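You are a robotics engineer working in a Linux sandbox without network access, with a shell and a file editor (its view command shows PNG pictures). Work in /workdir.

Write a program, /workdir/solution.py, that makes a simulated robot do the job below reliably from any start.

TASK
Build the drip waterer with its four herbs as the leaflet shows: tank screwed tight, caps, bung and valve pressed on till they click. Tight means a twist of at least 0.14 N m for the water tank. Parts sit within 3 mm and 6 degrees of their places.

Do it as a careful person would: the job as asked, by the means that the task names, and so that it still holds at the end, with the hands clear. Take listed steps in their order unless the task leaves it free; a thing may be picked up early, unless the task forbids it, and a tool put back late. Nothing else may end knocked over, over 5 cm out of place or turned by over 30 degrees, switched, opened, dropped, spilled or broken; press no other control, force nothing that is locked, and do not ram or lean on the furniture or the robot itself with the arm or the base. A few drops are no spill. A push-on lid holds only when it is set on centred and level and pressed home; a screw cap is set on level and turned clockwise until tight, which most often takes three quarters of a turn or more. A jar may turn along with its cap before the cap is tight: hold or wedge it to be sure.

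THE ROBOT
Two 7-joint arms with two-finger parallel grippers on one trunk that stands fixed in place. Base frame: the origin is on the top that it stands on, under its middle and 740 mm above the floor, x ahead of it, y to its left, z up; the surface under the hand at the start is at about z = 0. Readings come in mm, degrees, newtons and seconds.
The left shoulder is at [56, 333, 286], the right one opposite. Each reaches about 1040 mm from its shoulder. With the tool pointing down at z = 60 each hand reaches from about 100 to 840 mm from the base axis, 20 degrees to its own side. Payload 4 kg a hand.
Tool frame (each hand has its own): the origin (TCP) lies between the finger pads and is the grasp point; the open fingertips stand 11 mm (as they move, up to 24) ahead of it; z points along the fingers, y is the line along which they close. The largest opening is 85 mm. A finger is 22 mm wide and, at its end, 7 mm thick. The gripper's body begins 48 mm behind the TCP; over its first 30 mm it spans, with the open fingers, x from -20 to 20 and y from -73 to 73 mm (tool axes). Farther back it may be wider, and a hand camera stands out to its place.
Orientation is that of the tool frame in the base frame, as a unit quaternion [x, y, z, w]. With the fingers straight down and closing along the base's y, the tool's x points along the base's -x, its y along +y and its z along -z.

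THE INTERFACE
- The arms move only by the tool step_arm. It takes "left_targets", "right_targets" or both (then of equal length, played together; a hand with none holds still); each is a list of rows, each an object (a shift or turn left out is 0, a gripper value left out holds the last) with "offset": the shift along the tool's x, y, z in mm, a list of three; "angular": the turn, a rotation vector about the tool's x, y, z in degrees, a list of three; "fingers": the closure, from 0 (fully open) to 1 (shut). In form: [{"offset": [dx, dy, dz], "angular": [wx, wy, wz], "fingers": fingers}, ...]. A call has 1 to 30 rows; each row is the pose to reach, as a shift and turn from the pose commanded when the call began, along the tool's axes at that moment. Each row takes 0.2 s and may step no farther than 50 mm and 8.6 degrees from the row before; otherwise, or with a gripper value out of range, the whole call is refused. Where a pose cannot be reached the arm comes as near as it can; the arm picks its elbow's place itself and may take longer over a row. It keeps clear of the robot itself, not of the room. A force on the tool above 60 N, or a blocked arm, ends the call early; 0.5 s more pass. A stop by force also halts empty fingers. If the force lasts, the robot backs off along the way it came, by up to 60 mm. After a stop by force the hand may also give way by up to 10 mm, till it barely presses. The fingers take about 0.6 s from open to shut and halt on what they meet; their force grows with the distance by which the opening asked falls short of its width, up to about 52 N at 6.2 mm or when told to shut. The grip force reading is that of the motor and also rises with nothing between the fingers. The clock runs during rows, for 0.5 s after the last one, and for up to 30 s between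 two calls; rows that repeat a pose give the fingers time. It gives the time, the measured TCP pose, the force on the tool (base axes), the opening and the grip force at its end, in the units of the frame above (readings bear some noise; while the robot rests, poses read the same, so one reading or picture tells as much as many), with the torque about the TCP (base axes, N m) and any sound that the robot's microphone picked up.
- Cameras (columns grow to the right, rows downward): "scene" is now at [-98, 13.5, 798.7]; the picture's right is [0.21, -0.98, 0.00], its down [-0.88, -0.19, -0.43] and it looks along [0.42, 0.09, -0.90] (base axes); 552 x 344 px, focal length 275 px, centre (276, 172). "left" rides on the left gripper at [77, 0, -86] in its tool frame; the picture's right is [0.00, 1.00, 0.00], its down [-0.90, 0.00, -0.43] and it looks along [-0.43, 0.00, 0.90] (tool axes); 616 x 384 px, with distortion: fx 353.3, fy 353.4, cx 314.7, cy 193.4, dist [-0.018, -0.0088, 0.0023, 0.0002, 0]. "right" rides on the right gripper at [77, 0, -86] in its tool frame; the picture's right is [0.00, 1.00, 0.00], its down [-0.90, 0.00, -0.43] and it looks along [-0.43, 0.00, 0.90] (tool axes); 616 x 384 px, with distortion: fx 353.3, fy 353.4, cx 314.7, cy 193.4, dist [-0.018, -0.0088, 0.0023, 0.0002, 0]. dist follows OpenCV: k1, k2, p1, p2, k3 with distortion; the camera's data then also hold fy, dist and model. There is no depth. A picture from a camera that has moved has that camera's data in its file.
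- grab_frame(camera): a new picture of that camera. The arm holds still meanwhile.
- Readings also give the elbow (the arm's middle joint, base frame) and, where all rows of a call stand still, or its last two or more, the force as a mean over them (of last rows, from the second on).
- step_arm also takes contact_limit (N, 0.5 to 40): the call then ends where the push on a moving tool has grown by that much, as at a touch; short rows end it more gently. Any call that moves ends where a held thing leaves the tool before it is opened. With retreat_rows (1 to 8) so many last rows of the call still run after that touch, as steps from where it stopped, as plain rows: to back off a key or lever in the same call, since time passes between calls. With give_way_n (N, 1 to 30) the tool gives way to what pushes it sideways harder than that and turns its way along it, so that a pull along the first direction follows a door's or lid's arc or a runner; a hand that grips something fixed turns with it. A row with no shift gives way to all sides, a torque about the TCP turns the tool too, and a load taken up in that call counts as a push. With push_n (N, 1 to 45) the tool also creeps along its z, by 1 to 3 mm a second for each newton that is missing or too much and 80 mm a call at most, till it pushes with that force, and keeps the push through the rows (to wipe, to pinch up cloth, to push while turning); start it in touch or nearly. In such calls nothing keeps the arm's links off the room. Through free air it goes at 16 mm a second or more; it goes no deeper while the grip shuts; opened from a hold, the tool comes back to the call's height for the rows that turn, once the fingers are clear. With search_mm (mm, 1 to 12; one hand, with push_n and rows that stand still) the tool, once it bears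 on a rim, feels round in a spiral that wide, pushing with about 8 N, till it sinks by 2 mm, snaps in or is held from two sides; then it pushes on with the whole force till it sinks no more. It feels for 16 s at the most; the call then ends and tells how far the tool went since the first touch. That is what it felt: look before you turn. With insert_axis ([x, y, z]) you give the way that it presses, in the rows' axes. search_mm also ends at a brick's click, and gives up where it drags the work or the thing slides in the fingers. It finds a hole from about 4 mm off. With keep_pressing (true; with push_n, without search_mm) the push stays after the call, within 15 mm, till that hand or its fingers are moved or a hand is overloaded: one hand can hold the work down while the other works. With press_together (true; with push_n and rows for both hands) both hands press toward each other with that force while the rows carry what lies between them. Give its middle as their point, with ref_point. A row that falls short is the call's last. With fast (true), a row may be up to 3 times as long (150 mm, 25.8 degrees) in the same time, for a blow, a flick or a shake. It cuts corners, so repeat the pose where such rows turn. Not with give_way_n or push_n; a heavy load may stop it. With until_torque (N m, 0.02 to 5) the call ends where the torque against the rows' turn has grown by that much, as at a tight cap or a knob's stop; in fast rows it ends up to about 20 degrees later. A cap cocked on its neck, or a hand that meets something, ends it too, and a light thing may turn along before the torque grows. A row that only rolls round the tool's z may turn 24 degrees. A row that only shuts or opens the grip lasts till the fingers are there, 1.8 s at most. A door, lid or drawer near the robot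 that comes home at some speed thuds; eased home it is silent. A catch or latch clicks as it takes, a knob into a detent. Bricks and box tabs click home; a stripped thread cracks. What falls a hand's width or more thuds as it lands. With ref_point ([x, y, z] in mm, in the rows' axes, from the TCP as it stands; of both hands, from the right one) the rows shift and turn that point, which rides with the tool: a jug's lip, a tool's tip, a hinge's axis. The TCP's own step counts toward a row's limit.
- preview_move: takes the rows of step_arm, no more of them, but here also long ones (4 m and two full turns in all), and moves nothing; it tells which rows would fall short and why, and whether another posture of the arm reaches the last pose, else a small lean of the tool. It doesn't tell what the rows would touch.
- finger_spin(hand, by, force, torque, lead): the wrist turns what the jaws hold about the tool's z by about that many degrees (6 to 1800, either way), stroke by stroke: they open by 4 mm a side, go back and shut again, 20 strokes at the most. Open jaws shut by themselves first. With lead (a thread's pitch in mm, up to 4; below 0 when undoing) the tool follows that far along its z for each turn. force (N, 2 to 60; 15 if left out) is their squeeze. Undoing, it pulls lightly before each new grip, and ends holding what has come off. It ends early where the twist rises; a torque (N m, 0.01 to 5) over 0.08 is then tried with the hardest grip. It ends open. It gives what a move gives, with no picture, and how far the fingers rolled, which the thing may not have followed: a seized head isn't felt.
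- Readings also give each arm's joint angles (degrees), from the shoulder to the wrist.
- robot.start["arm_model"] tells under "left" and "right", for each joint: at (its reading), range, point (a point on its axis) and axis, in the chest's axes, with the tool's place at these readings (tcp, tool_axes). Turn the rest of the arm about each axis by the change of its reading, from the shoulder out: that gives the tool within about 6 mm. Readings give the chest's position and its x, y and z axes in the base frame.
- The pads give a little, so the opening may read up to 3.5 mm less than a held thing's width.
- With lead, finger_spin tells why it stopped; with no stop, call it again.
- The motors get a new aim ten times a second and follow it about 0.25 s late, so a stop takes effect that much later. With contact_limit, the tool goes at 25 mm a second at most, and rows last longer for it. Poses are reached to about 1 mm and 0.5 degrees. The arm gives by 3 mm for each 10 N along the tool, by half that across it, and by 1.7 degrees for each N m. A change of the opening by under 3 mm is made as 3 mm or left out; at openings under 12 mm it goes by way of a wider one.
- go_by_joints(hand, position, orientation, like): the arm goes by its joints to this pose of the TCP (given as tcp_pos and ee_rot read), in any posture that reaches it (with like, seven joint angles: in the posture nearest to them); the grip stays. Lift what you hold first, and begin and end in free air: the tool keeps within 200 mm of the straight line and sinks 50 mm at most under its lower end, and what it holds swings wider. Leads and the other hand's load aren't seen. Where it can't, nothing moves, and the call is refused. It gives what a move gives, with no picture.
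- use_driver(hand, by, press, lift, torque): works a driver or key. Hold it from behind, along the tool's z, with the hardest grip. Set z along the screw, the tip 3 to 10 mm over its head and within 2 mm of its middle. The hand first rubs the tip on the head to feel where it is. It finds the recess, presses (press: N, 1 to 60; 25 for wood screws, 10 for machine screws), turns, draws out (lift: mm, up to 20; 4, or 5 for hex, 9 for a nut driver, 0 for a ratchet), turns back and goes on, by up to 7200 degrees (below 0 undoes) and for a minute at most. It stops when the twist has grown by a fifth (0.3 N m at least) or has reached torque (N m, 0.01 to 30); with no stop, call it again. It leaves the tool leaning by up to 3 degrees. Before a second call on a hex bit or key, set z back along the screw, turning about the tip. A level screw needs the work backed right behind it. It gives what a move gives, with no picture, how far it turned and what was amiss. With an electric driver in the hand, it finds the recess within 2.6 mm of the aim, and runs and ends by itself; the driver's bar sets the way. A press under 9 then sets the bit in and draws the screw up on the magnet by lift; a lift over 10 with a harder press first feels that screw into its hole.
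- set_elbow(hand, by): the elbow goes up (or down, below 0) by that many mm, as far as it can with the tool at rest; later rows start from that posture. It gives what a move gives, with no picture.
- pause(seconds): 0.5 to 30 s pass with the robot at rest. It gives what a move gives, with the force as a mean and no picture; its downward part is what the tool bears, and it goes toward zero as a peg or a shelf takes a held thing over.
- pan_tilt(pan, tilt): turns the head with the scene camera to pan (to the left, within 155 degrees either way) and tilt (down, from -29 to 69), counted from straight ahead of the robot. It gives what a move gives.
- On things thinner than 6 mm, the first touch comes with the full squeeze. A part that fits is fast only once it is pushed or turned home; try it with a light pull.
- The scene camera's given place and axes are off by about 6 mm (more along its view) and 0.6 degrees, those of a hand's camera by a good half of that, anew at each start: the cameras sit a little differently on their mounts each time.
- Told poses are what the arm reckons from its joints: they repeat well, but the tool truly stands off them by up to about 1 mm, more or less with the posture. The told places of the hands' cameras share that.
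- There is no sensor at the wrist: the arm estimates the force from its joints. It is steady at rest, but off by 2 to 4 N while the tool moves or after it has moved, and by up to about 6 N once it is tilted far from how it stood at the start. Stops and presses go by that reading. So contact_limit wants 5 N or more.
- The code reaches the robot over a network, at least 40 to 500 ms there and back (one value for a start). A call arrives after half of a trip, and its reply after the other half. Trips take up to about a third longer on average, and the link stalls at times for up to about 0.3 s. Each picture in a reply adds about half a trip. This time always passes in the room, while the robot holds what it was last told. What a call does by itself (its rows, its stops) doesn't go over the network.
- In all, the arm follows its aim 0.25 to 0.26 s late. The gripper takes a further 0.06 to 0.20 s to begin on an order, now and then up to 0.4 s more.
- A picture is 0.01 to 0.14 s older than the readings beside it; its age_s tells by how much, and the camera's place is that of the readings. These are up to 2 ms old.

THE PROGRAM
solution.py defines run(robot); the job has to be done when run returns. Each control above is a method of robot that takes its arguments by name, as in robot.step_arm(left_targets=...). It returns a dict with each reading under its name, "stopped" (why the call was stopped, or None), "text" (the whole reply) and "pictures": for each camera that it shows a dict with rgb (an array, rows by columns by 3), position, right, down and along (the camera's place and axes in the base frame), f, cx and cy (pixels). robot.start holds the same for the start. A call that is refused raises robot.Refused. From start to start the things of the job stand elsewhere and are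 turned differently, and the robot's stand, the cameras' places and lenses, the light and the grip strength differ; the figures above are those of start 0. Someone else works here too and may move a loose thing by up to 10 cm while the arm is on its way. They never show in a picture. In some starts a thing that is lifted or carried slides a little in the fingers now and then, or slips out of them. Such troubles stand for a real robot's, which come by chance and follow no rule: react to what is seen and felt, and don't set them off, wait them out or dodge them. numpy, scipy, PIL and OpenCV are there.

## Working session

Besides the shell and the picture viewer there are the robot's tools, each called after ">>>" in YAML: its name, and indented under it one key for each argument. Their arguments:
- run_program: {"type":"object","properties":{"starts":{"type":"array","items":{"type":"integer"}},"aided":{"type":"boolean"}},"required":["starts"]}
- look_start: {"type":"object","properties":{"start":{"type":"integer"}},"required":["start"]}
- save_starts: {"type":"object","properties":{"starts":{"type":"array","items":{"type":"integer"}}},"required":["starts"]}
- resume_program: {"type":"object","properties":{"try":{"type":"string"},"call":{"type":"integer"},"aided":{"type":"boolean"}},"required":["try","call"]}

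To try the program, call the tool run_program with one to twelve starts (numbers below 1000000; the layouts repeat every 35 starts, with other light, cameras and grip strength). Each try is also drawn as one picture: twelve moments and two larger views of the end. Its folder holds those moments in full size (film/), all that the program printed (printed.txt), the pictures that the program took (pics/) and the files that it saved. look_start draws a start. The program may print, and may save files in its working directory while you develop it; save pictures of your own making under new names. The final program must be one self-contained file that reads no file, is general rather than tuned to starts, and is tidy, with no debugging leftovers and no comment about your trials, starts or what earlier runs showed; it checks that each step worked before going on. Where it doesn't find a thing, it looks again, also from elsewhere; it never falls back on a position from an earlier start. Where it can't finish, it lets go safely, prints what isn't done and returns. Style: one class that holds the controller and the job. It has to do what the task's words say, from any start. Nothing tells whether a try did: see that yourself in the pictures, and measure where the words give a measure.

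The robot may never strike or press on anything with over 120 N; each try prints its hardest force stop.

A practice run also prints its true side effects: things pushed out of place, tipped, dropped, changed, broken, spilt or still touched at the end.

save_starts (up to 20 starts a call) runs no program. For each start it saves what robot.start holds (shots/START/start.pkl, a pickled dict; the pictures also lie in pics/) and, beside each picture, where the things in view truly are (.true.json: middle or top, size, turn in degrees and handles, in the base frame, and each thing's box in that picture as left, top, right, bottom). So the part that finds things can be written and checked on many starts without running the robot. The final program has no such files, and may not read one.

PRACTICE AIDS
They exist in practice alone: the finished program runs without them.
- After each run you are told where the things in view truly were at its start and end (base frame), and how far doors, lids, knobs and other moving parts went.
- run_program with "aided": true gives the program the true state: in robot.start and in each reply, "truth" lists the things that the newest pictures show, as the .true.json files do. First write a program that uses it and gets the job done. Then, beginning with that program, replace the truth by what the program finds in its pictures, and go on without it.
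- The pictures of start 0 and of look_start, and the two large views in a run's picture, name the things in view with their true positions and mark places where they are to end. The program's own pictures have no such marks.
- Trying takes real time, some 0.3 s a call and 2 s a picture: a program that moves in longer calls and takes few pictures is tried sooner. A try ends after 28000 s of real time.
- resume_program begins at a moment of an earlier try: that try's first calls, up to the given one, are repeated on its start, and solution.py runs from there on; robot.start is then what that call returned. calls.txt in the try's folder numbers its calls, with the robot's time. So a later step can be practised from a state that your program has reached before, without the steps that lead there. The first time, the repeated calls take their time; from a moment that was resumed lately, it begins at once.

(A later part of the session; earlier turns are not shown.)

```bash
cd /workdir; cat src/c_see.py
```

```text
# ---------------------------------------------------------------------------- pictures

CHANNELS = {"light": (0.33, 0.34, 0.33), "black": (-0.5, -0.4, -0.1), "white": (0, 0, 1), "clear": (-1, 0, 1),
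            "red": (1, -1, 0), "clay": (1.5, -1.5, 0), "yellow": (0, 1, -1), "blue": (-1, 0, 1),
            "green": (-1, 1, 0), "any": (0, 0, 0)}


def project(view, points):
    """Pixels of the points; those behind or far beside the camera land outside the picture."""
    local = apply(inverse(view.camera), points)
    x, y = np.clip(local[:, :2] / np.maximum(local[:, 2:], 5.0), -2, 2).T
    k1, k2, p1, p2 = view.distortion[:4]
    r2 = x * x + y * y
    gain = 1 + k1 * r2 + k2 * r2 * r2
    return np.c_[x * gain + 2 * p1 * x * y + p2 * (r2 + 2 * x * x),
                 y * gain + 2 * p2 * x * y + p1 * (r2 + 2 * y * y)] * view.focal + view.centre


def ground(view, pixels, z):
    """Where the pixels' rays meet the level z."""
    flat = (np.array(pixels, float).reshape(-1, 1, 2) - view.centre) / view.focal
    flat = cv2.undistortPoints(flat, np.eye(3), view.distortion)[:, 0]
    rays = np.c_[flat, np.ones(len(flat))] @ view.camera[:3, :3].T
    eye = view.camera[:3, 3]
    return eye + rays * (z - eye[2]) / np.minimum(rays[:, 2:], -0.05)


def framed(view, pixels, border=4):
    return np.all((pixels > border) & (pixels < np.array(view.rgb.shape[1::-1]) - 1 - border), axis=1)


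def in_sight(tools, points, opening):
    """The share of the points that a hand's camera would show past the fingers, for each tool pose."""
    local = apply(inverse(tools), points)
    rays = apply(inverse(CAMERA), local)
    shown = np.all(np.abs(rays[..., :2]) < rays[..., 2:] * [0.85, 0.52], axis=2)
    hand = gather([(np.eye(4), piece) for piece in fingers(opening) + HAND_BODY[:1]])
    return (shown & ~hidden(CAMERA[:3, 3], local.reshape(-1, 3), hand).reshape(shown.shape)).mean(1)


def sample(image, pixels):
    pixels = pixels.astype(np.float32)
    return cv2.remap(image, pixels[..., 0], pixels[..., 1], cv2.INTER_LINEAR, borderMode=cv2.BORDER_REPLICATE)


def outline(view, kind, pose, solids):
    """Points (in its own frame) on a thing's visible edges, their outward directions and colour channels."""
    form, eye = SHAPES[kind], view.camera[:3, 3]
    hulls, edges = [], []
    for piece in form.pieces:
        if apply(inverse(view.camera) @ pose, piece.points)[:, 2].min() < 15:
            continue
        pixels = project(view, apply(pose, piece.points))
        order = cv2.convexHull(pixels.astype(np.float32), returnPoints=False)[::-1, 0]
        hulls.append(pixels[order])
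        if piece.colour in CHANNELS:
            edges.append((piece.points[order], piece.points[np.roll(order, -1)], piece.colour, len(hulls) - 1))
    for edge in form.rims:
        if angle(pose[:3, :3] @ edge.normal, eye - apply(pose, edge.start)[0]) < 68:
            edges.append((edge.start, edge.end, edge.colour, -1))
    if not edges:
        return np.zeros((3, 0, 3))
    start, end = (np.vstack([edge[k] for edge in edges]) for k in (0, 1))
    channels = np.vstack([np.tile(CHANNELS[edge[2]], (len(edge[0]), 1)) for edge in edges])
    owner = np.concatenate([np.full(len(edge[0]), edge[3]) for edge in edges])
    lengths = np.linalg.norm(project(view, apply(pose, end)) - project(view, apply(pose, start)), axis=1)
    counts = np.clip(np.diff(np.r_[0, np.cumsum(lengths / 3).round()]), 0, 24).astype(int)
    index = np.repeat(np.arange(len(counts)), counts)
    share = (np.concatenate([np.arange(n) for n in counts]) + 0.5) / counts[index]
    points = start[index] + share[:, None] * (end - start)[index]
    placed = apply(pose, points)
    pixels = project(view, placed)
    along = unit(project(view, apply(pose, points + 0.01 * (end - start)[index])) - pixels)
    keep = framed(view, pixels) & ~hidden(eye, placed, solids, pad=1.5)
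    for number, hull in enumerate(hulls):
        sides = unit(np.roll(hull, -1, 0) - hull)
        depth = (pixels[:, None] - hull)[..., 0] * sides[:, 1] - (pixels[:, None] - hull)[..., 1] * sides[:, 0]
        keep &= (depth.min(1) < -1.5) | np.isin(owner[index], (number, -1))
    on_rim = keep & (owner[index] < 0)
    keep[on_rim] = ~hidden(eye, placed[on_rim] + unit(eye - placed[on_rim]), gather([(pose, p) for p in form.pieces]))
    return points[keep], np.c_[-along[:, 1], along[:, 0]][keep], channels[index][keep]


def edge_offsets(view, pixels, outward, channels, reach):
    """How far out along each direction the picture's edge lies, and how clear it is.

    An edge is a drop in the colour channel, or a strong change of any sort; with a channel of zeros, any change.
    """
    steps = np.arange(-np.ceil(reach) - 1, np.ceil(reach) + 1.1, 0.5)
    values = sample(view.logs, pixels[:, None] + steps[:, None] * outward[:, None])
    change = values[:, :-4] - values[:, 4:]
    drop = np.linalg.norm(change, axis=2) * np.where(channels.any(1), 0.3, 1)[:, None]
    drop = np.maximum(drop, (change * channels[:, None]).sum(2))
    best = np.argmax(np.minimum(drop, 0.3 * drop + 0.2) * np.exp(-0.5 * (steps[2:-2] / reach) ** 2), axis=1)
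    offsets, across = steps[2:-2][best], np.linspace(-2, 2, 9)
    for _ in range(2):
        colours = sample(view.rgb, pixels[:, None] + (offsets[:, None] + across)[..., None] * outward[:, None])
        change = colours[:, :1] - colours[:, -1:]
        inside = ((colours - colours[:, -1:]) * change).sum(2) / ((change ** 2).sum(2) + 1e-6)
        offsets = offsets + np.clip(0.5 * np.clip(inside, 0, 1).sum(1) - 2.25, -0.8, 0.8)
    return offsets, np.clip(drop[np.arange(len(best)), best] / 0.1 - 0.5, 0, 1)


def align(view, solids, kind, pose, spread, frame=None, reach=3.0):
    """Fits a thing's pose to the edges in a picture.

    spread: how far the pose may be off, along and about the axes of frame (by default level
    axes at the thing's middle); reach: how many mm to look for the edges.  The result's
    support is the share of the visible outline that the picture confirms.
    """
    if frame is None:
        frame = shift(*middle(kind, pose))
    spread, change, local = np.array(spread, float), np.zeros(6), inverse(frame) @ pose
    free, zoom = np.flatnonzero(spread), view.focal[0] / np.linalg.norm(frame[:3, 3] - view.camera[:3, 3])
    # One more unknown moves all edges outward alike, so that a slightly wrong size isn't read as distance.
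    stiffness, reach = np.r_[spread[free], 0.1 + 0.1 * zoom] ** -2, max(2.5, reach * zoom)
    for span in np.r_[np.geomspace(reach, 2, 2 + int(np.log2(reach))), 1.5]:
        points, outward, channels = outline(view, kind, frame @ twist(change) @ local, solids)
        if not len(points):
            return Record(pose=pose, change=change, count=0, support=0.0)
        pixels, *moved = (project(view, apply(frame @ twist(change + nudge) @ local, points))
                          for nudge in np.r_[np.zeros((1, 6)), 0.01 * np.eye(6)[free]])
        slopes = np.c_[((moved - pixels) * outward).sum(2).T / 0.01, np.ones(len(points))]
        errors, clear = edge_offsets(view, pixels, outward, channels, span)
        left = errors
        for scale in np.array([4, 2, 1, 1]) * max(0.6, span / 5):
            weights = clear / (1 + (left / scale) ** 2) * min(1, 50 / len(errors)) / (0.3 + 0.2 * zoom) ** 2
            normal = slopes.T @ (slopes * weights[:, None]) + np.diag(stiffness)
            step = np.linalg.solve(normal, slopes.T @ (errors * weights) - np.r_[change[free], 0] * stiffness)
            left = errors - slopes @ step
        change[free] += step[:-1]
    return Record(pose=frame @ twist(change) @ local, change=change, count=len(left),
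                  support=((np.abs(left) < 1.2) & (clear > 0.4)).sum() / max(len(left), 12))


def middle(kind, pose):
    return apply(pose, SHAPES[kind].points.max(0)[None] * UP / 2)[0]


def resting(kind, tilt, heading, x, y, level=0.0):
    """The pose of a thing that lies with its middle over (x, y)."""
    pose = turn(z=heading) @ turn(y=tilt)
    pose[:3, 3] = (np.array([x, y, 0.0]) - middle(kind, pose)) * [1, 1, 0]
    return shift(z=level - apply(pose, SHAPES[kind].points)[:, 2].min()) @ pose


def open_pixels(view, solids, bench=None):
    """Which pixels look at the bench top with no solid between; with the bench's pose, at this kit's bay."""
    rows, columns = view.rgb.shape[:2]
    spots = ground(view, grid(range(2, rows, 4), range(2, columns, 4))[:, ::-1], 2.0)
    free = ~hidden(view.camera[:3, 3], spots, solids, pad=2.0)
    if bench is not None:
        spots = apply(inverse(bench), spots)[:, :2]
        free &= np.all((spots > BAY[0] - 10) & (spots < BAY[1] + 10), 1)
    return cv2.resize(cv2.erode(np.uint8(free).reshape(rows // 4, -1), np.ones((3, 3))), (columns, rows)) > 0


def from_above(view, image, xs, ys, z):
    """An image laid on the level z; what the picture doesn't show is 0."""
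    pixels = project(view, grid(xs, ys, [z]))
    return sample(image, pixels.reshape(len(xs), len(ys), 2)) * framed(view, pixels, 1).reshape(len(xs), len(ys))


def evidence(view, valid):
    """For each colour, how much every pixel speaks for it (1) or against it (-1); 0 where it isn't valid."""
    warmth, tint = np.moveaxis(view.logs @ np.float32([[0.55, 0.83], [0.28, -1.38], [-0.83, 0.55]]), 2, 0)
    light = view.logs[..., 1]
    wood = valid & (warmth > 0.27) & (np.abs(tint) < 0.14)
    if wood.sum() > 2000:
        tint = tint - np.median(tint[wood])
    paleness = np.percentile(np.r_[warmth[valid & (np.abs(tint) < 0.14)], 0.5], 80) - warmth
    wood = (wood & (np.abs(tint) < 0.08)).astype(np.float32)

    def nearby(values, usual):
        for size, weight in ((161, 0.002), (35, 0.03)):
            usual = (cv2.blur(values * wood, (size, size)) + weight * usual) / (cv2.blur(wood, (size, size)) + weight)
        return usual

    shade, pale = nearby(light, np.median(light)) - light, 1 - warmth / nearby(warmth, 0.5)
    plain = (0.17 - np.abs(tint)) / 0.05
    maps = {"red": [(tint - 0.42) / 0.15], "clay": [(tint - 0.1) / 0.06, (0.55 - tint) / 0.1],
            "yellow": [(warmth - 2.5 * tint - 1.15) / 0.2, (warmth - 0.6) / 0.15], "blue": [(-warmth - 0.17) / 0.12],
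            "green": [(-tint - 0.16) / 0.08, (0.6 - warmth) / 0.1, (warmth + 0.55) / 0.1],
            "black": [(shade + 0.6 * pale - 0.55) / 0.2, (shade - 0.1) / 0.15, plain + 1],
            "plate": [(pale - 0.55) / 0.15, plain], "white": [(pale - 0.4) / 0.15, plain, (0.75 - shade) / 0.2],
            "clear": [(pale - 0.3) / 0.25, plain], "paper": [(paleness - 0.29) / 0.06], "hole": [(shade - 0.45) / 0.25]}
    maps = {colour: np.clip(np.min(parts, axis=0), -1, 1) * valid for colour, parts in maps.items()}
    for colour in ("red", "yellow", "blue"):
        maps[colour] = np.maximum(maps[colour], -np.clip((view.rgb.max(2) - 18) / 20, 0, 1))
    clutter = np.max([maps[colour] for colour in maps if colour != "hole"] + [np.float32(0.3) * ~valid], axis=0)
    return {**maps, "soil": np.maximum(maps["black"], maps["green"]), "any": np.zeros_like(clutter),
            "clutter": clutter, "valid": np.float32(valid)}


def stencils(view, kind, pose, origin, scale, size):
    """The thing's picture, as one mask for each of its colours."""
    def mask(points):
        pixels = (project(view, apply(pose, points)) - origin) * scale
        hull = cv2.convexHull((16 * (pixels - 0.5 * unit(pixels - pixels.mean(0)))).astype(np.int32))
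        return cv2.fillConvexPoly(np.zeros((size, size), np.float32), hull, 1, shift=4)

    if kind == "tank" and pose[2, 2] > 0.9:
        # Upright, the clear tank shows only its rim and, through its mouth, its floor.
        outer, mouth, floor = (mask(circle(radius, z, 24)) for radius, z in ((30, 100), (26.3, 100), (27, 17.5)))
        return {"clear": outer - mouth, "green": mouth * floor}
    pieces, masks, covered = [piece for piece in SHAPES[kind].pieces if piece.colour], {}, 0
    for piece in sorted(pieces, key=lambda piece: np.linalg.norm((pose @ piece.frame - view.camera)[:3, 3])):
        shown = mask(piece.points) * (1 - covered)
        masks[piece.colour], covered = masks.get(piece.colour, 0) + shown, covered + shown
    return masks


def match(view, maps, kind, poses, slack, size=64):
    """Slides a thing from the poses over the bench, by up to slack, to where its colours fit best."""
    centre = middle(kind, poses[0])
    scale = size * apply(inverse(view.camera), centre[None])[0, 2] / (2.6 * SHAPES[kind].size * view.focal[0])
    margin = int(size * slack / (2.6 * SHAPES[kind].size)) + 1
    pixel = project(view, centre[None])[0]
    origin = pixel - size / 2 / scale
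    warp = np.c_[scale * np.eye(2), margin - scale * origin]
    colours = {piece.colour for piece in SHAPES[kind].pieces if piece.colour} | {"valid", "clutter"}
    crops = {colour: cv2.warpAffine(maps[colour], warp, (size + 2 * margin,) * 2) for colour in colours}
    best = None
    for pose in poses:
        masks = stencils(view, kind, pose, origin, scale, size)
        whole = sum(masks.values())
        ring = cv2.dilate(whole, np.ones((11, 11))) - cv2.dilate(whole, np.ones((5, 5)))
        masks["clutter"] = -ring * whole.sum() / (ring.sum() + 1)
        scores = sum(cv2.matchTemplate(crops[colour], mask, cv2.TM_CCORR) for colour, mask in masks.items())
        row, column = np.unravel_index(np.argmax(scores), scores.shape)
        score = scores[row, column]
        if best is None or score > best.area * scale ** 2:
            move = ground(view, pixel + np.array([column - margin, row - margin]) / scale, centre[2])[0] - centre
            shown = (crops["valid"][row:row + size, column:column + size] * whole).sum() / (whole.sum() + 1)
            best = Record(kind=kind, pose=shift(*move) @ pose, area=score / scale ** 2,
                          quality=score / (whole.sum() + 1), shown=shown)
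    return best


def recognise(view, maps, kind, x, y, slack, level=0.0):
    """The best of all the ways in which a thing can lie near (x, y)."""
    form, found = SHAPES[kind], []
    for tilt in form.rests:
        span = 360 if tilt % 180 else 90 if form.square else 1
        poses = [resting(kind, tilt, heading, x, y, level) for heading in range(0, span, 15)]
        pose = match(view, maps, kind, poses, slack).pose
        around = shift(*middle(kind, pose))
        poses = [around @ turn(z=by) @ inverse(around) @ pose for by in (range(-9, 10, 3) if span > 1 else [0])]
        found.append(match(view, maps, kind, poses, 0.2 * form.size))
    return max(found, key=lambda each: each.area * (1.04 if each is found[0] else 1))


def settle(looks, maps, kind, pose):
    """Fits a thing on the bench to the edges in its pictures, from this pose and from all other ways to lie there.

    looks: (view, solids) pairs, the newest first; the older ones count where they still show the thing.
    """
    form, (view, solids), poses = SHAPES[kind], looks[0], [pose]
    for tilt in form.rests if len(form.rests) > 1 else ():
        for heading in range(0, 360 if tilt % 180 else 1, 20):
            guess = resting(kind, tilt, heading, *middle(kind, pose)[:2])
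            poses.append(match(view, maps, kind, [guess], 0.8 * form.size).pose)
    fits = [align(view, solids, kind, pose, [3, 3, 0, 0, 0, 6 * (form.square or abs(pose[2, 2]) < 0.9)], reach=4)
            for pose in poses]
    fits = sorted(fits, key=lambda fit: -fit.support)[:8]
    supports = [[fit.support for fit in fits]] + [
        [align(*look, kind, fit.pose, [1, 1, 0, 0, 0, 1], reach=2).support for fit in fits] for look in looks[1:]]
    usual = [abs(angle(fit.pose[:3, 2], UP) - form.rests[0]) < 5 for fit in fits]
    scores = np.mean([row for row in supports if max(row) > 0.6 or row is supports[0]], axis=0)
    return fits[np.argmax(scores + 0.08 * np.array(usual))]


def blobs(view, maps, kind, colour):
    """Places on the bench where the picture has a patch of the colour, of about a thing's size."""
    form = SHAPES[kind]
    mask = cv2.morphologyEx((maps[colour] > 0).astype(np.uint8), cv2.MORPH_OPEN, np.ones((2, 2)))
    _, _, stats, centres = cv2.connectedComponentsWithStats(mask)
    places = ground(view, centres, middle(kind, resting(kind, form.rests[0], 0, 0, 0))[2])
    areas = stats[:, 4] * (apply(inverse(view.camera), places)[:, 2] / view.focal[0] / form.size) ** 2
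    return [places[k] for k in np.argsort(-areas) if k and 0.13 < areas[k] < 5]


def erase(view, maps, kind, pose):
    """Takes the pixels that a thing explains out of the evidence."""
    covered = np.zeros(view.rgb.shape[:2], np.uint8)
    for piece in SHAPES[kind].pieces:
        cv2.fillConvexPoly(covered, cv2.convexHull(project(view, apply(pose, piece.points)).astype(np.int32)), 1)
    covered = cv2.dilate(covered, np.ones((3, 3))) > 0
    for image in maps.values():
        image[covered] = 0


def sightings(view, maps, hints):
    """The parts that a picture shows, at patches of their colours or near (kind, place) hints."""
    taken = []
    for seeds in (hints, []):
        seeds = seeds + [(kind, place) for kind, form in SHAPES.items() if form.count
                         for colour in {piece.colour: 0 for piece in form.pieces}
                         for place in blobs(view, maps, kind, colour)]
        readings = [recognise(view, maps, kind, *place[:2], 0.7 * SHAPES[kind].size) for kind, place in seeds]
        for reading in sorted(readings, key=lambda each: -each.area * abs(each.quality)):
            found = match(view, maps, reading.kind, [reading.pose], 0)
            if found.shown > 0.6 and found.quality > 0.45:
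                taken.append(found)
                erase(view, maps, found.kind, found.pose)
    return taken


def same_turn(thing, pose):
    """Of the poses that look the same for a standing thing, the one nearest to its last."""
    if abs(pose[2, 2]) < 0.9 or thing.pose[2, 2] * pose[2, 2] < 0.9:
        return pose
    spin = untwist(inverse(pose) @ thing.pose)[5]
    return pose @ turn(z=90 * np.round(spin / 90) if SHAPES[thing.kind].square else spin)


def hollow(view, solids, at, radius):
    """How much darker a hole at this pose is than the face round it; 0 if it doesn't show."""
    inner, outer = (apply(at, circle(size, 0, 12)) for size in (0.5 * radius, radius + 2.2))
    if hidden(view.camera[:3, 3], outer, solids).any() or not framed(view, project(view, outer)).all():
        return 0.0
    return np.subtract(*(np.median(sample(view.logs[..., 1], project(view, ring)[None])) for ring in (outer, inner)))
```

```bash
cd /workdir; cat src/d_arm.py src/e_look.py
```

```text
class Builder:
    """The controller of both arms, and the job."""

    def __init__(self, robot):
        self.robot = robot
        self.readings = dict(robot.start)
        self.arms = {hand: self.arm_model(hand) for hand in HANDS}
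        self.things = []
        self.held = None
        self.heard = ""
        self.fumbled = None
        self.amiss = []
        self.random = np.random.default_rng(0)

    # ------------------------------------------------------------------- kinematics

    def arm_model(self, hand):
        model, chest = self.readings["arm_model"][hand], np.array(self.readings["chest position"]) * UP
        axes, tool = unit(np.array(model["axis"], float)), shift(*np.add(model["tcp"], chest))
        tool[:3, :3] = Rotation.from_matrix(np.transpose(model["tool_axes"])).as_matrix()
        arm = Record(hand=hand, at=np.array(model["at"]), axes=axes, points=np.add(model["point"], chest), tool=tool,
                     limits=np.array(model["range"], float), cross=np.array([np.cross(np.eye(3), a) for a in axes]),
                     mount=None, trust=0.0, parked=False)
        arm.limits[:3] = [-155, 155], [-55, 126], [-155, 155]  # beyond these, the robot may pick another posture
        straight, points, axes = (value[0] for value in self.forward(arm, np.zeros((1, 7))))
        arm.straight, arm.signs = straight[:3, :3], np.sign(axes[range(7), [2, 1, 2, 1, 2, 1, 2]])
        arm.shoulder = np.r_[points[0, :2], points[1, 2]]
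        arm.lengths = np.diff([points[1, 2], points[3, 2], points[5, 2], straight[2, 3]])
        arm.column = [lathe([(0, 48), (230, 48)], at=shift(*points[0, :2])),
                      lathe([(200, 70), (340, 70)], at=shift(*points[0, :2]))]
        return arm

    @staticmethod
    def forward(arm, joints):
        """Tool poses, and the joints' points and axes, for rows of joint angles."""
        angles = np.radians(joints - arm.at)[:, :, None, None]
        turns = np.eye(3) + np.sin(angles) * arm.cross + (1 - np.cos(angles)) * (arm.cross @ arm.cross)
        pose, points, axes = np.tile(np.eye(4), (len(joints), 1, 1)), [], []
        for k in range(7):
            points.append(pose[:, :3, :3] @ arm.points[k] + pose[:, :3, 3])
            axes.append(pose[:, :3, :3] @ arm.axes[k])
            pose[:, :3, :3] = pose[:, :3, :3] @ turns[:, k]
            pose[:, :3, 3] = points[k] - pose[:, :3, :3] @ arm.points[k]
        return pose @ arm.tool, np.stack(points, 1), np.stack(axes, 1)

    def follow(self, arm, joints, tools, rounds=5):
        """Moves the joints by the least amount to the tool poses; also tells which get there."""
        for _ in range(rounds):
            now, points, axes = self.forward(arm, joints)
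            spin = tools[:, :3, :3] @ now[:, :3, :3].transpose(0, 2, 1)
            error = np.c_[(tools - now)[:, :3, 3] / 1000, (spin - spin.transpose(0, 2, 1))[:, [2, 0, 1], [1, 2, 0]] / 2]
            slopes = np.concatenate([np.cross(axes, now[:, None, :3, 3] - points) / 1000, axes], 2)
            square = slopes.transpose(0, 2, 1) @ slopes + 1e-5 * np.eye(6)
            step = np.degrees(slopes @ np.linalg.solve(square, error[..., None]))[..., 0]
            joints = joints + step * np.minimum(1, 20 / (np.abs(step).max(1, keepdims=True) + 1e-9))
        spare = np.minimum(joints - arm.limits[:, 0], arm.limits[:, 1] - joints)
        return joints, (np.abs(error).max(1) < 1e-3) & np.all(spare > [6, 4, 6, 2.5, 6, 4, 6], 1) & (joints[:, 3] > 16)

    def postures(self, arm, tools):
        """Joint angles that reach the tool poses, with the elbow swung to many places, and each one's pose."""
        upper, fore, hand = arm.lengths
        reach = tools[:, :3, 3] - hand * tools[:, :3, 2] - arm.shoulder
        bends = ((reach ** 2).sum(1) - upper ** 2 - fore ** 2) / (2 * upper * fore)
        pairs = grid(np.flatnonzero((bends > -0.85) & (bends < 0.97)), np.arange(-90, 91, 18))
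        index, swing = pairs[:, 0], np.radians(pairs[:, 1:])
        bend, out = np.arccos(bends[index, None]), unit(reach[index])
        high = unit(UP - out * out[:, 2:])
        high = np.cos(swing) * high + np.sin(swing) * np.cross(out, high)
        lift = np.arctan2(fore * np.sin(bend), upper + fore * np.cos(bend))
        frames = [np.stack([np.sin(a) * out - np.cos(a) * high, np.cross(high, out),
                            np.cos(a) * out + np.sin(a) * high], 2) for a in (lift, lift - bend)]
        wrist = frames[1].transpose(0, 2, 1) @ tools[index, :3, :3] @ arm.straight.T
        seeds = np.vstack([np.c_[a, bend, b] for a in zyz(frames[0]) for b in zyz(wrist)])
        index = np.tile(index, 4)
        joints, good = self.follow(arm, (np.degrees(seeds) * arm.signs + 180) % 360 - 180, tools[index], 4)
        return joints[good], index[good]

    # --------------------------------------------------------------------- readings

    def joints(self, arm):
        return np.array(self.readings[arm.hand + "_joint angles"], float)

    def tool(self, arm):
        pose = shift(*self.readings[arm.hand + "_tcp_pos"])
        pose[:3, :3] = Rotation.from_quat(self.readings[arm.hand + "_ee_rot"]).as_matrix()
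        return pose

    def opening(self, arm):
        return float(np.clip(self.readings[arm.hand + "_opening"], 0, 85))

    def other(self, arm):
        return self.arms[HANDS[arm.hand == HANDS[0]]]

    # ------------------------------------------------------------------- free space

    def links(self, arm, joints):
        """The upper arm and the forearm."""
        points = self.forward(arm, joints[None])[1][0]
        pieces = []
        for start, end, radius in ((points[1], points[3], 68), (points[3], points[5], 62)):
            at = shift(*start) @ turn(*angle(UP, end - start) * unit(np.cross(UP, end - start)))
            pieces.append(lathe([(-50, radius), (np.linalg.norm(end - start) + 50, radius)], at=at, sides=8))
        return pieces

    def solids(self, arm=None, without=(), seeing=False, now=True):
        """What is in the way of an arm or a camera: now, or else once the other arm is parked."""
        placed = [(thing.pose, piece) for thing in self.things if thing.state != ("unseen" if seeing else "held")
                  and not any(thing is skipped for skipped in without) for piece in SHAPES[thing.kind].pieces]
        placed += [(np.eye(4), piece) for piece in (MAST if seeing else MAST + HEAD_ROOM)]
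        for each in self.arms.values():
            placed += [(np.eye(4), piece) for piece in each.column]
            if seeing or each is not arm:
                placed += [(np.eye(4), piece) for piece in self.links(each, self.joints(each) if now else PARKED)]
            if seeing or (now and each is not arm):
                body = HAND_BODY[:1] if each is arm else HAND_BODY
                placed += [(self.tool(each), piece) for piece in body + fingers(self.opening(each))]
        return gather(placed)

    @staticmethod
    def hand_balls(opening, cargo=None):
        """Balls that fill the hand and what it carries, a (kind, pose in the tool) pair."""
        centres, radii = balls(fingers(opening) + HAND_BODY)
        if cargo is None:
            return centres, radii
        inner, sizes = balls(SHAPES[cargo[0]].pieces)
        return np.vstack([centres, apply(cargo[1], inner)]), np.r_[radii, sizes]

    @staticmethod
    def hand_gaps(tools, hand, solids):
        """Room between the hand, at each tool pose, and each of the solids near it."""
        centres, radii = hand
        size = (np.linalg.norm(centres + 110 * UP, axis=1) + radii).max()
        near = (gaps(apply(tools, -110 * UP[None]), np.array([size]), solids) < 40).any(0)
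        near[0] = True
        return gaps(apply(tools, centres), radii, Record(**{key: part[near] for key, part in vars(solids).items()}))

    def arm_gaps(self, arm, joints, solids):
        """The least room between the links and the solids, or between the hand and its own upper arm."""
        tools, points, _ = self.forward(arm, joints)
        shoulder, elbow, wrist = points[:, 1, None], points[:, 3, None], points[:, 5, None]
        upper = shoulder + np.array([0.45, 0.65, 0.85, 1])[:, None] * (elbow - shoulder)
        fore = elbow + np.array([0.2, 0.4, 0.6, 0.8, 1])[:, None] * (wrist - elbow)
        room = gaps(np.concatenate([upper, fore], 1), np.array([55, 55, 68, 74, 66, 52, 50, 58, 64.0]), solids).min(1)
        hand = apply(tools, np.array([[0, 0, -10], [0, 0, -80], [55, 0, -120], [0, 0, -190.0]]))
        own = np.linalg.norm(hand[:, :, None] - upper[:, None], axis=3).min((1, 2)) - 125
        return np.minimum(room, own)

    def options(self, arm, starts, ends, hands, solids, near=0.5):
        """Postures for straight moves from the start poses to the end poses, with their costs in seconds.

        hands: the hand's balls on the way and at the end.
        """
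        steps = [(starts, hands[0], 8.0), (0.6 * starts + 0.4 * ends, hands[0], near),
                 (0.25 * starts + 0.75 * ends, hands[0], near), (ends, hands[0], near), (ends, hands[1], near)]
        alive, cost = np.arange(len(starts)), np.zeros(len(starts))
        for tools, hand, least in steps[::-1]:
            if len(alive):
                room = self.hand_gaps(tools[alive], hand, solids)
                cost[alive] += 2 * np.exp(-np.maximum(room[:, 1:], 0) / 6).sum(1)
                alive = alive[room.min(1) > least]
        first, index = self.postures(arm, starts[alive])
        index = alive[index]
        last, good = self.follow(arm, first, ends[index], 4)
        first, last, index = first[good], last[good], index[good]
        if not len(index):
            return None
        room = np.minimum(self.arm_gaps(arm, first, solids), self.arm_gaps(arm, last, solids))
        spare = np.minimum(*(np.minimum(q - arm.limits[:, 0], arm.limits[:, 1] - q) for q in (first, last)))
        cost = (cost[index] + 20 * np.exp(-room / 25) + (8 * np.exp(-spare / [12, 6, 12, 3, 12, 6, 12])).sum(1)
                + np.exp(-np.minimum(np.abs(first), np.abs(last))[:, [1, 5]] / 10) @ [4, 12]
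                + np.abs(last - first).max(1) / 8)
        good = room > 12
        return Record(joints=first[good], index=index[good], cost=cost[good]) if good.any() else None

    @staticmethod
    def duration(a, b):
        return cdist(np.atleast_2d(a), np.atleast_2d(b), "chebyshev") / 20

    def route(self, arm, goal):
        """Joint angles to pass on a free way from here to the goal, or None."""
        solids = self.solids(arm)
        cargo = (self.held.thing.kind, self.held.grip) if self.held and self.held.arm is arm else None
        hand = self.hand_balls(self.opening(arm), cargo)

        def room(joints):
            tools = self.forward(arm, joints)[0]
            free = np.minimum(self.hand_gaps(tools, hand, solids).min(1), self.arm_gaps(arm, joints, solids))
            return np.minimum(free, tools[:, 0, 3] - self.one("bench").pose[0, 3] - BAY[0, 0]) if cargo else free

        def passable(a, b):
            tcp = self.forward(arm, np.linspace(a, b, 9))[0][:, :3, 3]
            length = max(np.linalg.norm(np.diff(tcp, axis=0), axis=1).sum(), 4 * np.abs(b - a).max())
            joints = np.linspace(a, b, 3 + int(length / 14))
            from_ends = np.abs(joints[:, None] - ends).max(2)
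            needed = np.minimum(16, (at_ends - 1 + 0.7 * from_ends).min(1))
            return all(np.all(room(joints[k::3]) > needed[k::3]) for k in (1, 0, 2))

        ends = np.array([self.joints(arm), goal])
        at_ends, tools, nodes, raised = room(ends), self.forward(arm, ends)[0], [ends], ends
        for height in (50, 110, 180, 260):
            raised, good = self.follow(arm, raised, shift(z=height) @ tools, 6)
            nodes.append(raised[good])
        nodes, verdicts = np.vstack(nodes), {}
        for scatter in (0, 10, 20, 30, 45, 15, 60):
            if scatter:
                share = np.clip(self.random.uniform(-0.4, 1.4, (80, 1)), 0, 1)
                extra = ends[0] + share * (ends[1] - ends[0]) + self.random.normal(0, scatter, (80, 7))
                extra = np.clip(extra, arm.limits[:, 0] + 10, arm.limits[:, 1] - 10)
                nodes = np.vstack([nodes, extra[room(extra) > 30][:24]])
            times = self.duration(nodes, nodes) + cdist(nodes, nodes) / 200 + 1
            for (a, b), verdict in verdicts.items():
                times[a, b] = times[b, a] = times[a, b] * verdict
            for _ in range(40):
                before = dijkstra(times, indices=0, return_predecessors=True)[1]
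                if before[1] < 0:
                    break
                path = [1]
                while path[0]:
                    path.insert(0, before[path[0]])
                for a, b in zip(path, path[1:]):
                    if (a, b) not in verdicts:
                        verdicts[a, b] = passable(nodes[a], nodes[b])
                    if not verdicts[a, b]:
                        times[a, b] = times[b, a] = 0
                        break
                else:
                    return nodes[path[1:]]
        return None

    # ----------------------------------------------------------------------- motion

    def command(self, name, **arguments):
        """Calls the robot, keeps the readings and notices when a held part has gone."""
        reply = getattr(self.robot, name)(**arguments)
        self.readings.update(reply)
        self.heard += reply.get("heard") or ""
        if self.held:
            arm, thing = self.held.arm, self.held.thing
            thing.pose = self.tool(arm) @ self.held.grip
            if self.opening(arm) < self.held.width - 3.4 or "left the tool" in (reply.get("stopped") or ""):
                self.forget(thing)
                self.held, self.fumbled, form = None, arm, SHAPES[thing.kind]
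                form.rests, form.falls = form.rests + form.falls, ()
                raise RuntimeError(f"the {thing.kind} slipped out of the fingers")
        return reply

    def glide(self, arm, *goals, pace=30.0, opening=None, **limits):
        """Moves the tool straight to each pose in turn, by up to pace mm a row."""
        moves = [np.zeros(6)]
        for goal in goals:
            move = untwist(inverse(self.tool(arm)) @ goal)
            way = move - moves[-1]
            count = int(max(np.linalg.norm(way[:3]) / pace, np.linalg.norm(way[3:]) / 6)) + 1
            moves += list(np.linspace(moves[-1], move, count + 1)[1:])
        grip = {} if opening is None else {"fingers": float(np.clip(1 - opening / 85, 0, 1))}
        rows = [{"offset": list(move[:3]), "angular": list(move[3:]), **grip} for move in moves[1:]]
        return self.command("step_arm", **{arm.hand + "_targets": rows}, **limits)

    def set_fingers(self, arm, opening):
        rows = [{"fingers": float(np.clip(1 - opening / 85, 0, 1))}] * 2
        return self.command("step_arm", **{arm.hand + "_targets": rows})

    def swing(self, arm, goal, stride=140):
        """Moves straight in the joints, in short pieces, as only their ends are sure to lie on that line.

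        Tells whether the arm got there; if it meets something, it goes back by a piece.
        """
        def go(joints):
            tool = self.forward(arm, joints[None])[0][0]
            return self.command("go_by_joints", hand=arm.hand, position=list(tool[:3, 3]), like=list(joints),
                                orientation=list(Rotation.from_matrix(tool[:3, :3]).as_quat()))["stopped"]

        start = self.joints(arm)
        tcp = self.forward(arm, np.linspace(start, goal, 11))[0][:, :3, 3]
        length = np.linalg.norm(np.diff(tcp, axis=0), axis=1).sum() / (2 if tcp[:, 2].min() > 400 else 1)
        line = np.linspace(start, goal, int(max(length, 2 * np.abs(goal - start).max()) / stride) + 2)
        for last, joints in zip(line, line[1:]):
            try:
                if go(joints):
                    go(last)
                    return False
            except self.robot.Refused:
                if stride < 30 or not self.swing(arm, joints, stride / 2.5):
                    return False
            if np.abs(np.subtract(*self.forward(arm, np.array([joints, self.joints(arm)]))[1])).max() > 60:
                return False
        return True

    def travel(self, arm, choices):
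        """Goes to the cheapest of the postures that has a free way to it; tells which, or None."""
        goals, costs = choices.joints, choices.cost.copy()
        for _ in range(5):
            best = np.argmin(costs)
            if np.isinf(costs[best]):
                break
            way = self.route(arm, goals[best])
            if way is not None and all(self.swing(arm, joints) for joints in way):
                return best
            costs[np.abs(goals - goals[best]).max(1) < 35] += np.inf if way is None else 10
        return None

    def park(self, arm):
        """Raises the arm over its own shoulder, where it is out of the other's way."""
        goals = np.array([PARKED + [pan, 0, 0, 0, 0, 0, roll] for pan in (0, -15, 15) for roll in range(-135, 136, 45)])
        room = self.hand_gaps(self.forward(arm, goals)[0], self.hand_balls(85), self.solids(arm)).min(1)
        costs = np.where(room > 20, np.abs(goals - self.joints(arm))[:, 6] / 20 + np.abs(goals[:, 0]), np.inf)
        arm.parked = self.travel(arm, Record(joints=goals, cost=costs)) is not None

    def handover(self, arm):
        """What it costs to work with this arm next."""
        return 12 * (not self.other(arm).parked)

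    def engage(self, arm):
        """Makes an arm the working one, with the other parked."""
        if not self.other(arm).parked:
            self.park(self.other(arm))
        arm.parked = False

    # ---------------------------------------------------------------------- looking

    def one(self, kind):
        found = [thing for thing in self.things if thing.kind == kind]
        return min(found, key=lambda thing: thing.state == "loose", default=None)

    def add(self, kind, pose, state):
        self.things.append(Record(kind=kind, pose=pose, state=state, parent=None, range=1000.0, quality=1.0,
                                  looks=[], misses=dict.fromkeys(HANDS, 0)))
        return self.things[-1]

    def forget(self, *gone):
        self.things = [thing for thing in self.things if not any(thing is each for each in gone)]

    def picture(self, arm=None):
        """A new picture from a hand's camera, or else from the head's."""
        name = arm.hand if arm else "scene"
        shot = self.robot.grab_frame(camera=name)["pictures"][name]
        camera = shift(*shot["position"])
        camera[:3, :3] = Rotation.from_matrix(np.c_[shot["right"], shot["down"], shot["along"]]).as_matrix()
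        rgb = cv2.GaussianBlur(shot["rgb"].astype(np.float32), (0, 0), 0.6)
        view = Record(arm=arm, camera=camera, rgb=rgb, logs=np.log(rgb + 8),
                      focal=np.array([shot["f"], shot.get("fy", shot["f"])]), centre=np.array([shot["cx"], shot["cy"]]),
                      distortion=np.array(shot.get("dist", np.zeros(5)), float))
        if arm:
            self.calibrate(view)
        return view

    def calibrate(self, view):
        """Corrects a hand camera's place by where the open fingers show in its pictures."""
        arm, tool = view.arm, self.tool(view.arm)
        if arm.mount is None:
            arm.mount = inverse(tool) @ view.camera
        if arm.trust < 0.93 and self.opening(arm) > 84.5:
            fit = align(view, gather([(np.eye(4), MAST[0])]), "open hand", tool, [3, 3, 3, 0, 0, 0.3], tool, reach=7)
            if fit.support > max(0.6, arm.trust):
                arm.mount, arm.trust = inverse(fit.pose) @ view.camera, fit.support
        view.camera = tool @ arm.mount

    def find_bench(self):
        """Finds the bench's far right corner, where the wood ends against the walls."""
        pitch, depth = 5, 800
        xs, ys = np.arange(-450, 1100, pitch), np.arange(-1500, 600, pitch)
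        close = (np.abs(xs - 200) < 250)[:, None] & (np.abs(ys) < 420)
        wood = np.zeros((len(xs), len(ys)))
        pan = self.readings["head pan, tilt"][0]
        for aim in (pan - 35, pan):
            self.command("pan_tilt", pan=aim, tilt=62)
            view = self.picture()
            shown = from_above(view, open_pixels(view, self.solids(seeing=True)).astype(np.float32), xs, ys, 0) > 0.9
            warmth = from_above(view, view.logs[..., 0] - view.logs[..., 1], xs, ys, 0)
            usual = np.percentile(warmth[shown & close], 60) if (shown & close).any() else 0.3
            wood += shown * np.clip(warmth - usual + 0.055, -0.04, 0.04)
        total = np.cumsum(np.cumsum(wood[:, ::-1], 1)[:, ::-1], 0)
        inside = total[depth // pitch:] - total[:-depth // pitch]
        row, column = np.unravel_index(np.argmax(inside), inside.shape)
        self.add("bench", shift(xs[row] + depth, ys[column]), "fixed")

    def viewpoints(self, arm, target, distances, avoid, now):
        """Postures in which the arm's camera shows the target well."""
        cameras = np.array([shift(*target) @ turn(z=bearing) @ turn(y=lean) @ shift(z=distance) @ turn(z=yaw - bearing)
                            @ turn(x=172) for distance in distances for lean in (0, 20, 38)
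                            for bearing in (range(0, 360, 60) if lean else [0]) for yaw in range(0, 360, 45)])
        tools, rays = cameras @ inverse(CAMERA), cameras[:, :3, 3] - target
        blocking = self.solids(arm, self.of_state("unseen") + [self.one("base")], now=now)
        sight = gaps(target + np.linspace(0.2, 1, 14)[:, None] * rays[:, None], np.zeros(14), blocking).min(1)
        keep = (tools[:, 2, 2] < -0.5) & (tools[:, 0, 3] > -40) & (sight > min(8, sight.max() - 1))
        tools, rays, hand = tools[keep], rays[keep], self.hand_balls(85)
        found = self.options(arm, tools, tools, (hand, hand), self.solids(arm, now=now), near=15)
        if found:
            extra = angle(rays, UP) / 8 + np.maximum(0, 150 - tools[:, 2, 3]) / 2
            for tool in avoid:
                extra += np.maximum(0, 100 - angle(tools[:, :3, 1], tool[:3, 1])) / 4
            found.cost += extra[found.index] + self.duration(self.joints(arm), found.joints)[0]
        return found

    def look_at(self, target, distances, arm=None, avoid=()):
        """Takes a picture of a point with the arm that does it best, not from the tool poses to avoid."""
        target = np.array(target, float)
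        arms = [arm]
        if arm is None:
            costs = [(self.viewpoints(each, target, distances, avoid, False), each) for each in self.arms.values()]
            costs = [(found.cost.min() + self.handover(each), each) for found, each in costs if found]
            arms = [each for _, each in sorted(costs, key=lambda pair: pair[0])]
        for each in arms:
            self.engage(each)
            found = self.viewpoints(each, target, distances, avoid, True)
            if found and self.travel(each, found) is not None:
                return self.picture(each)
        return None

    def sweep(self, cells, centre, distances, radius=190):
        """Yields pictures until every cell of the bench top has been in one, or can't be seen."""
        while len(cells):
            crowd = (cdist(cells, cells) < radius).sum(1)
            target = cells[np.argmax(crowd - np.linalg.norm(cells - centre, axis=1) / 12)]
            view = self.look_at(target, distances)
            done = np.linalg.norm(cells - target, axis=1) < 45
            if view:
                eye, solids = view.camera[:3, 3], self.solids(view.arm, self.of_state("loose"), seeing=True)
                done |= (framed(view, project(view, cells), 30) & ~hidden(eye, cells + 20 * UP, solids, pad=12)
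                         & (angle(eye - cells, UP) < 45))
                yield view
            cells = cells[~done]

    def of_state(self, *states):
        return [thing for thing in self.things if thing.state in states]

    def bay_cells(self, pitch=40):
        """Points all over the free bench top between the right wall and the neighbouring kit."""
        cells = grid(*(np.arange(low + pitch / 2, high, pitch) for low, high in BAY.T), [0.0])
        cells = apply(self.one("bench").pose, cells)
        solids = self.solids(without=self.of_state("unseen", "loose"), now=False)
        return cells[gaps(cells[:, None] + 22 * UP, np.zeros(1), solids).min(1) > 15]
```

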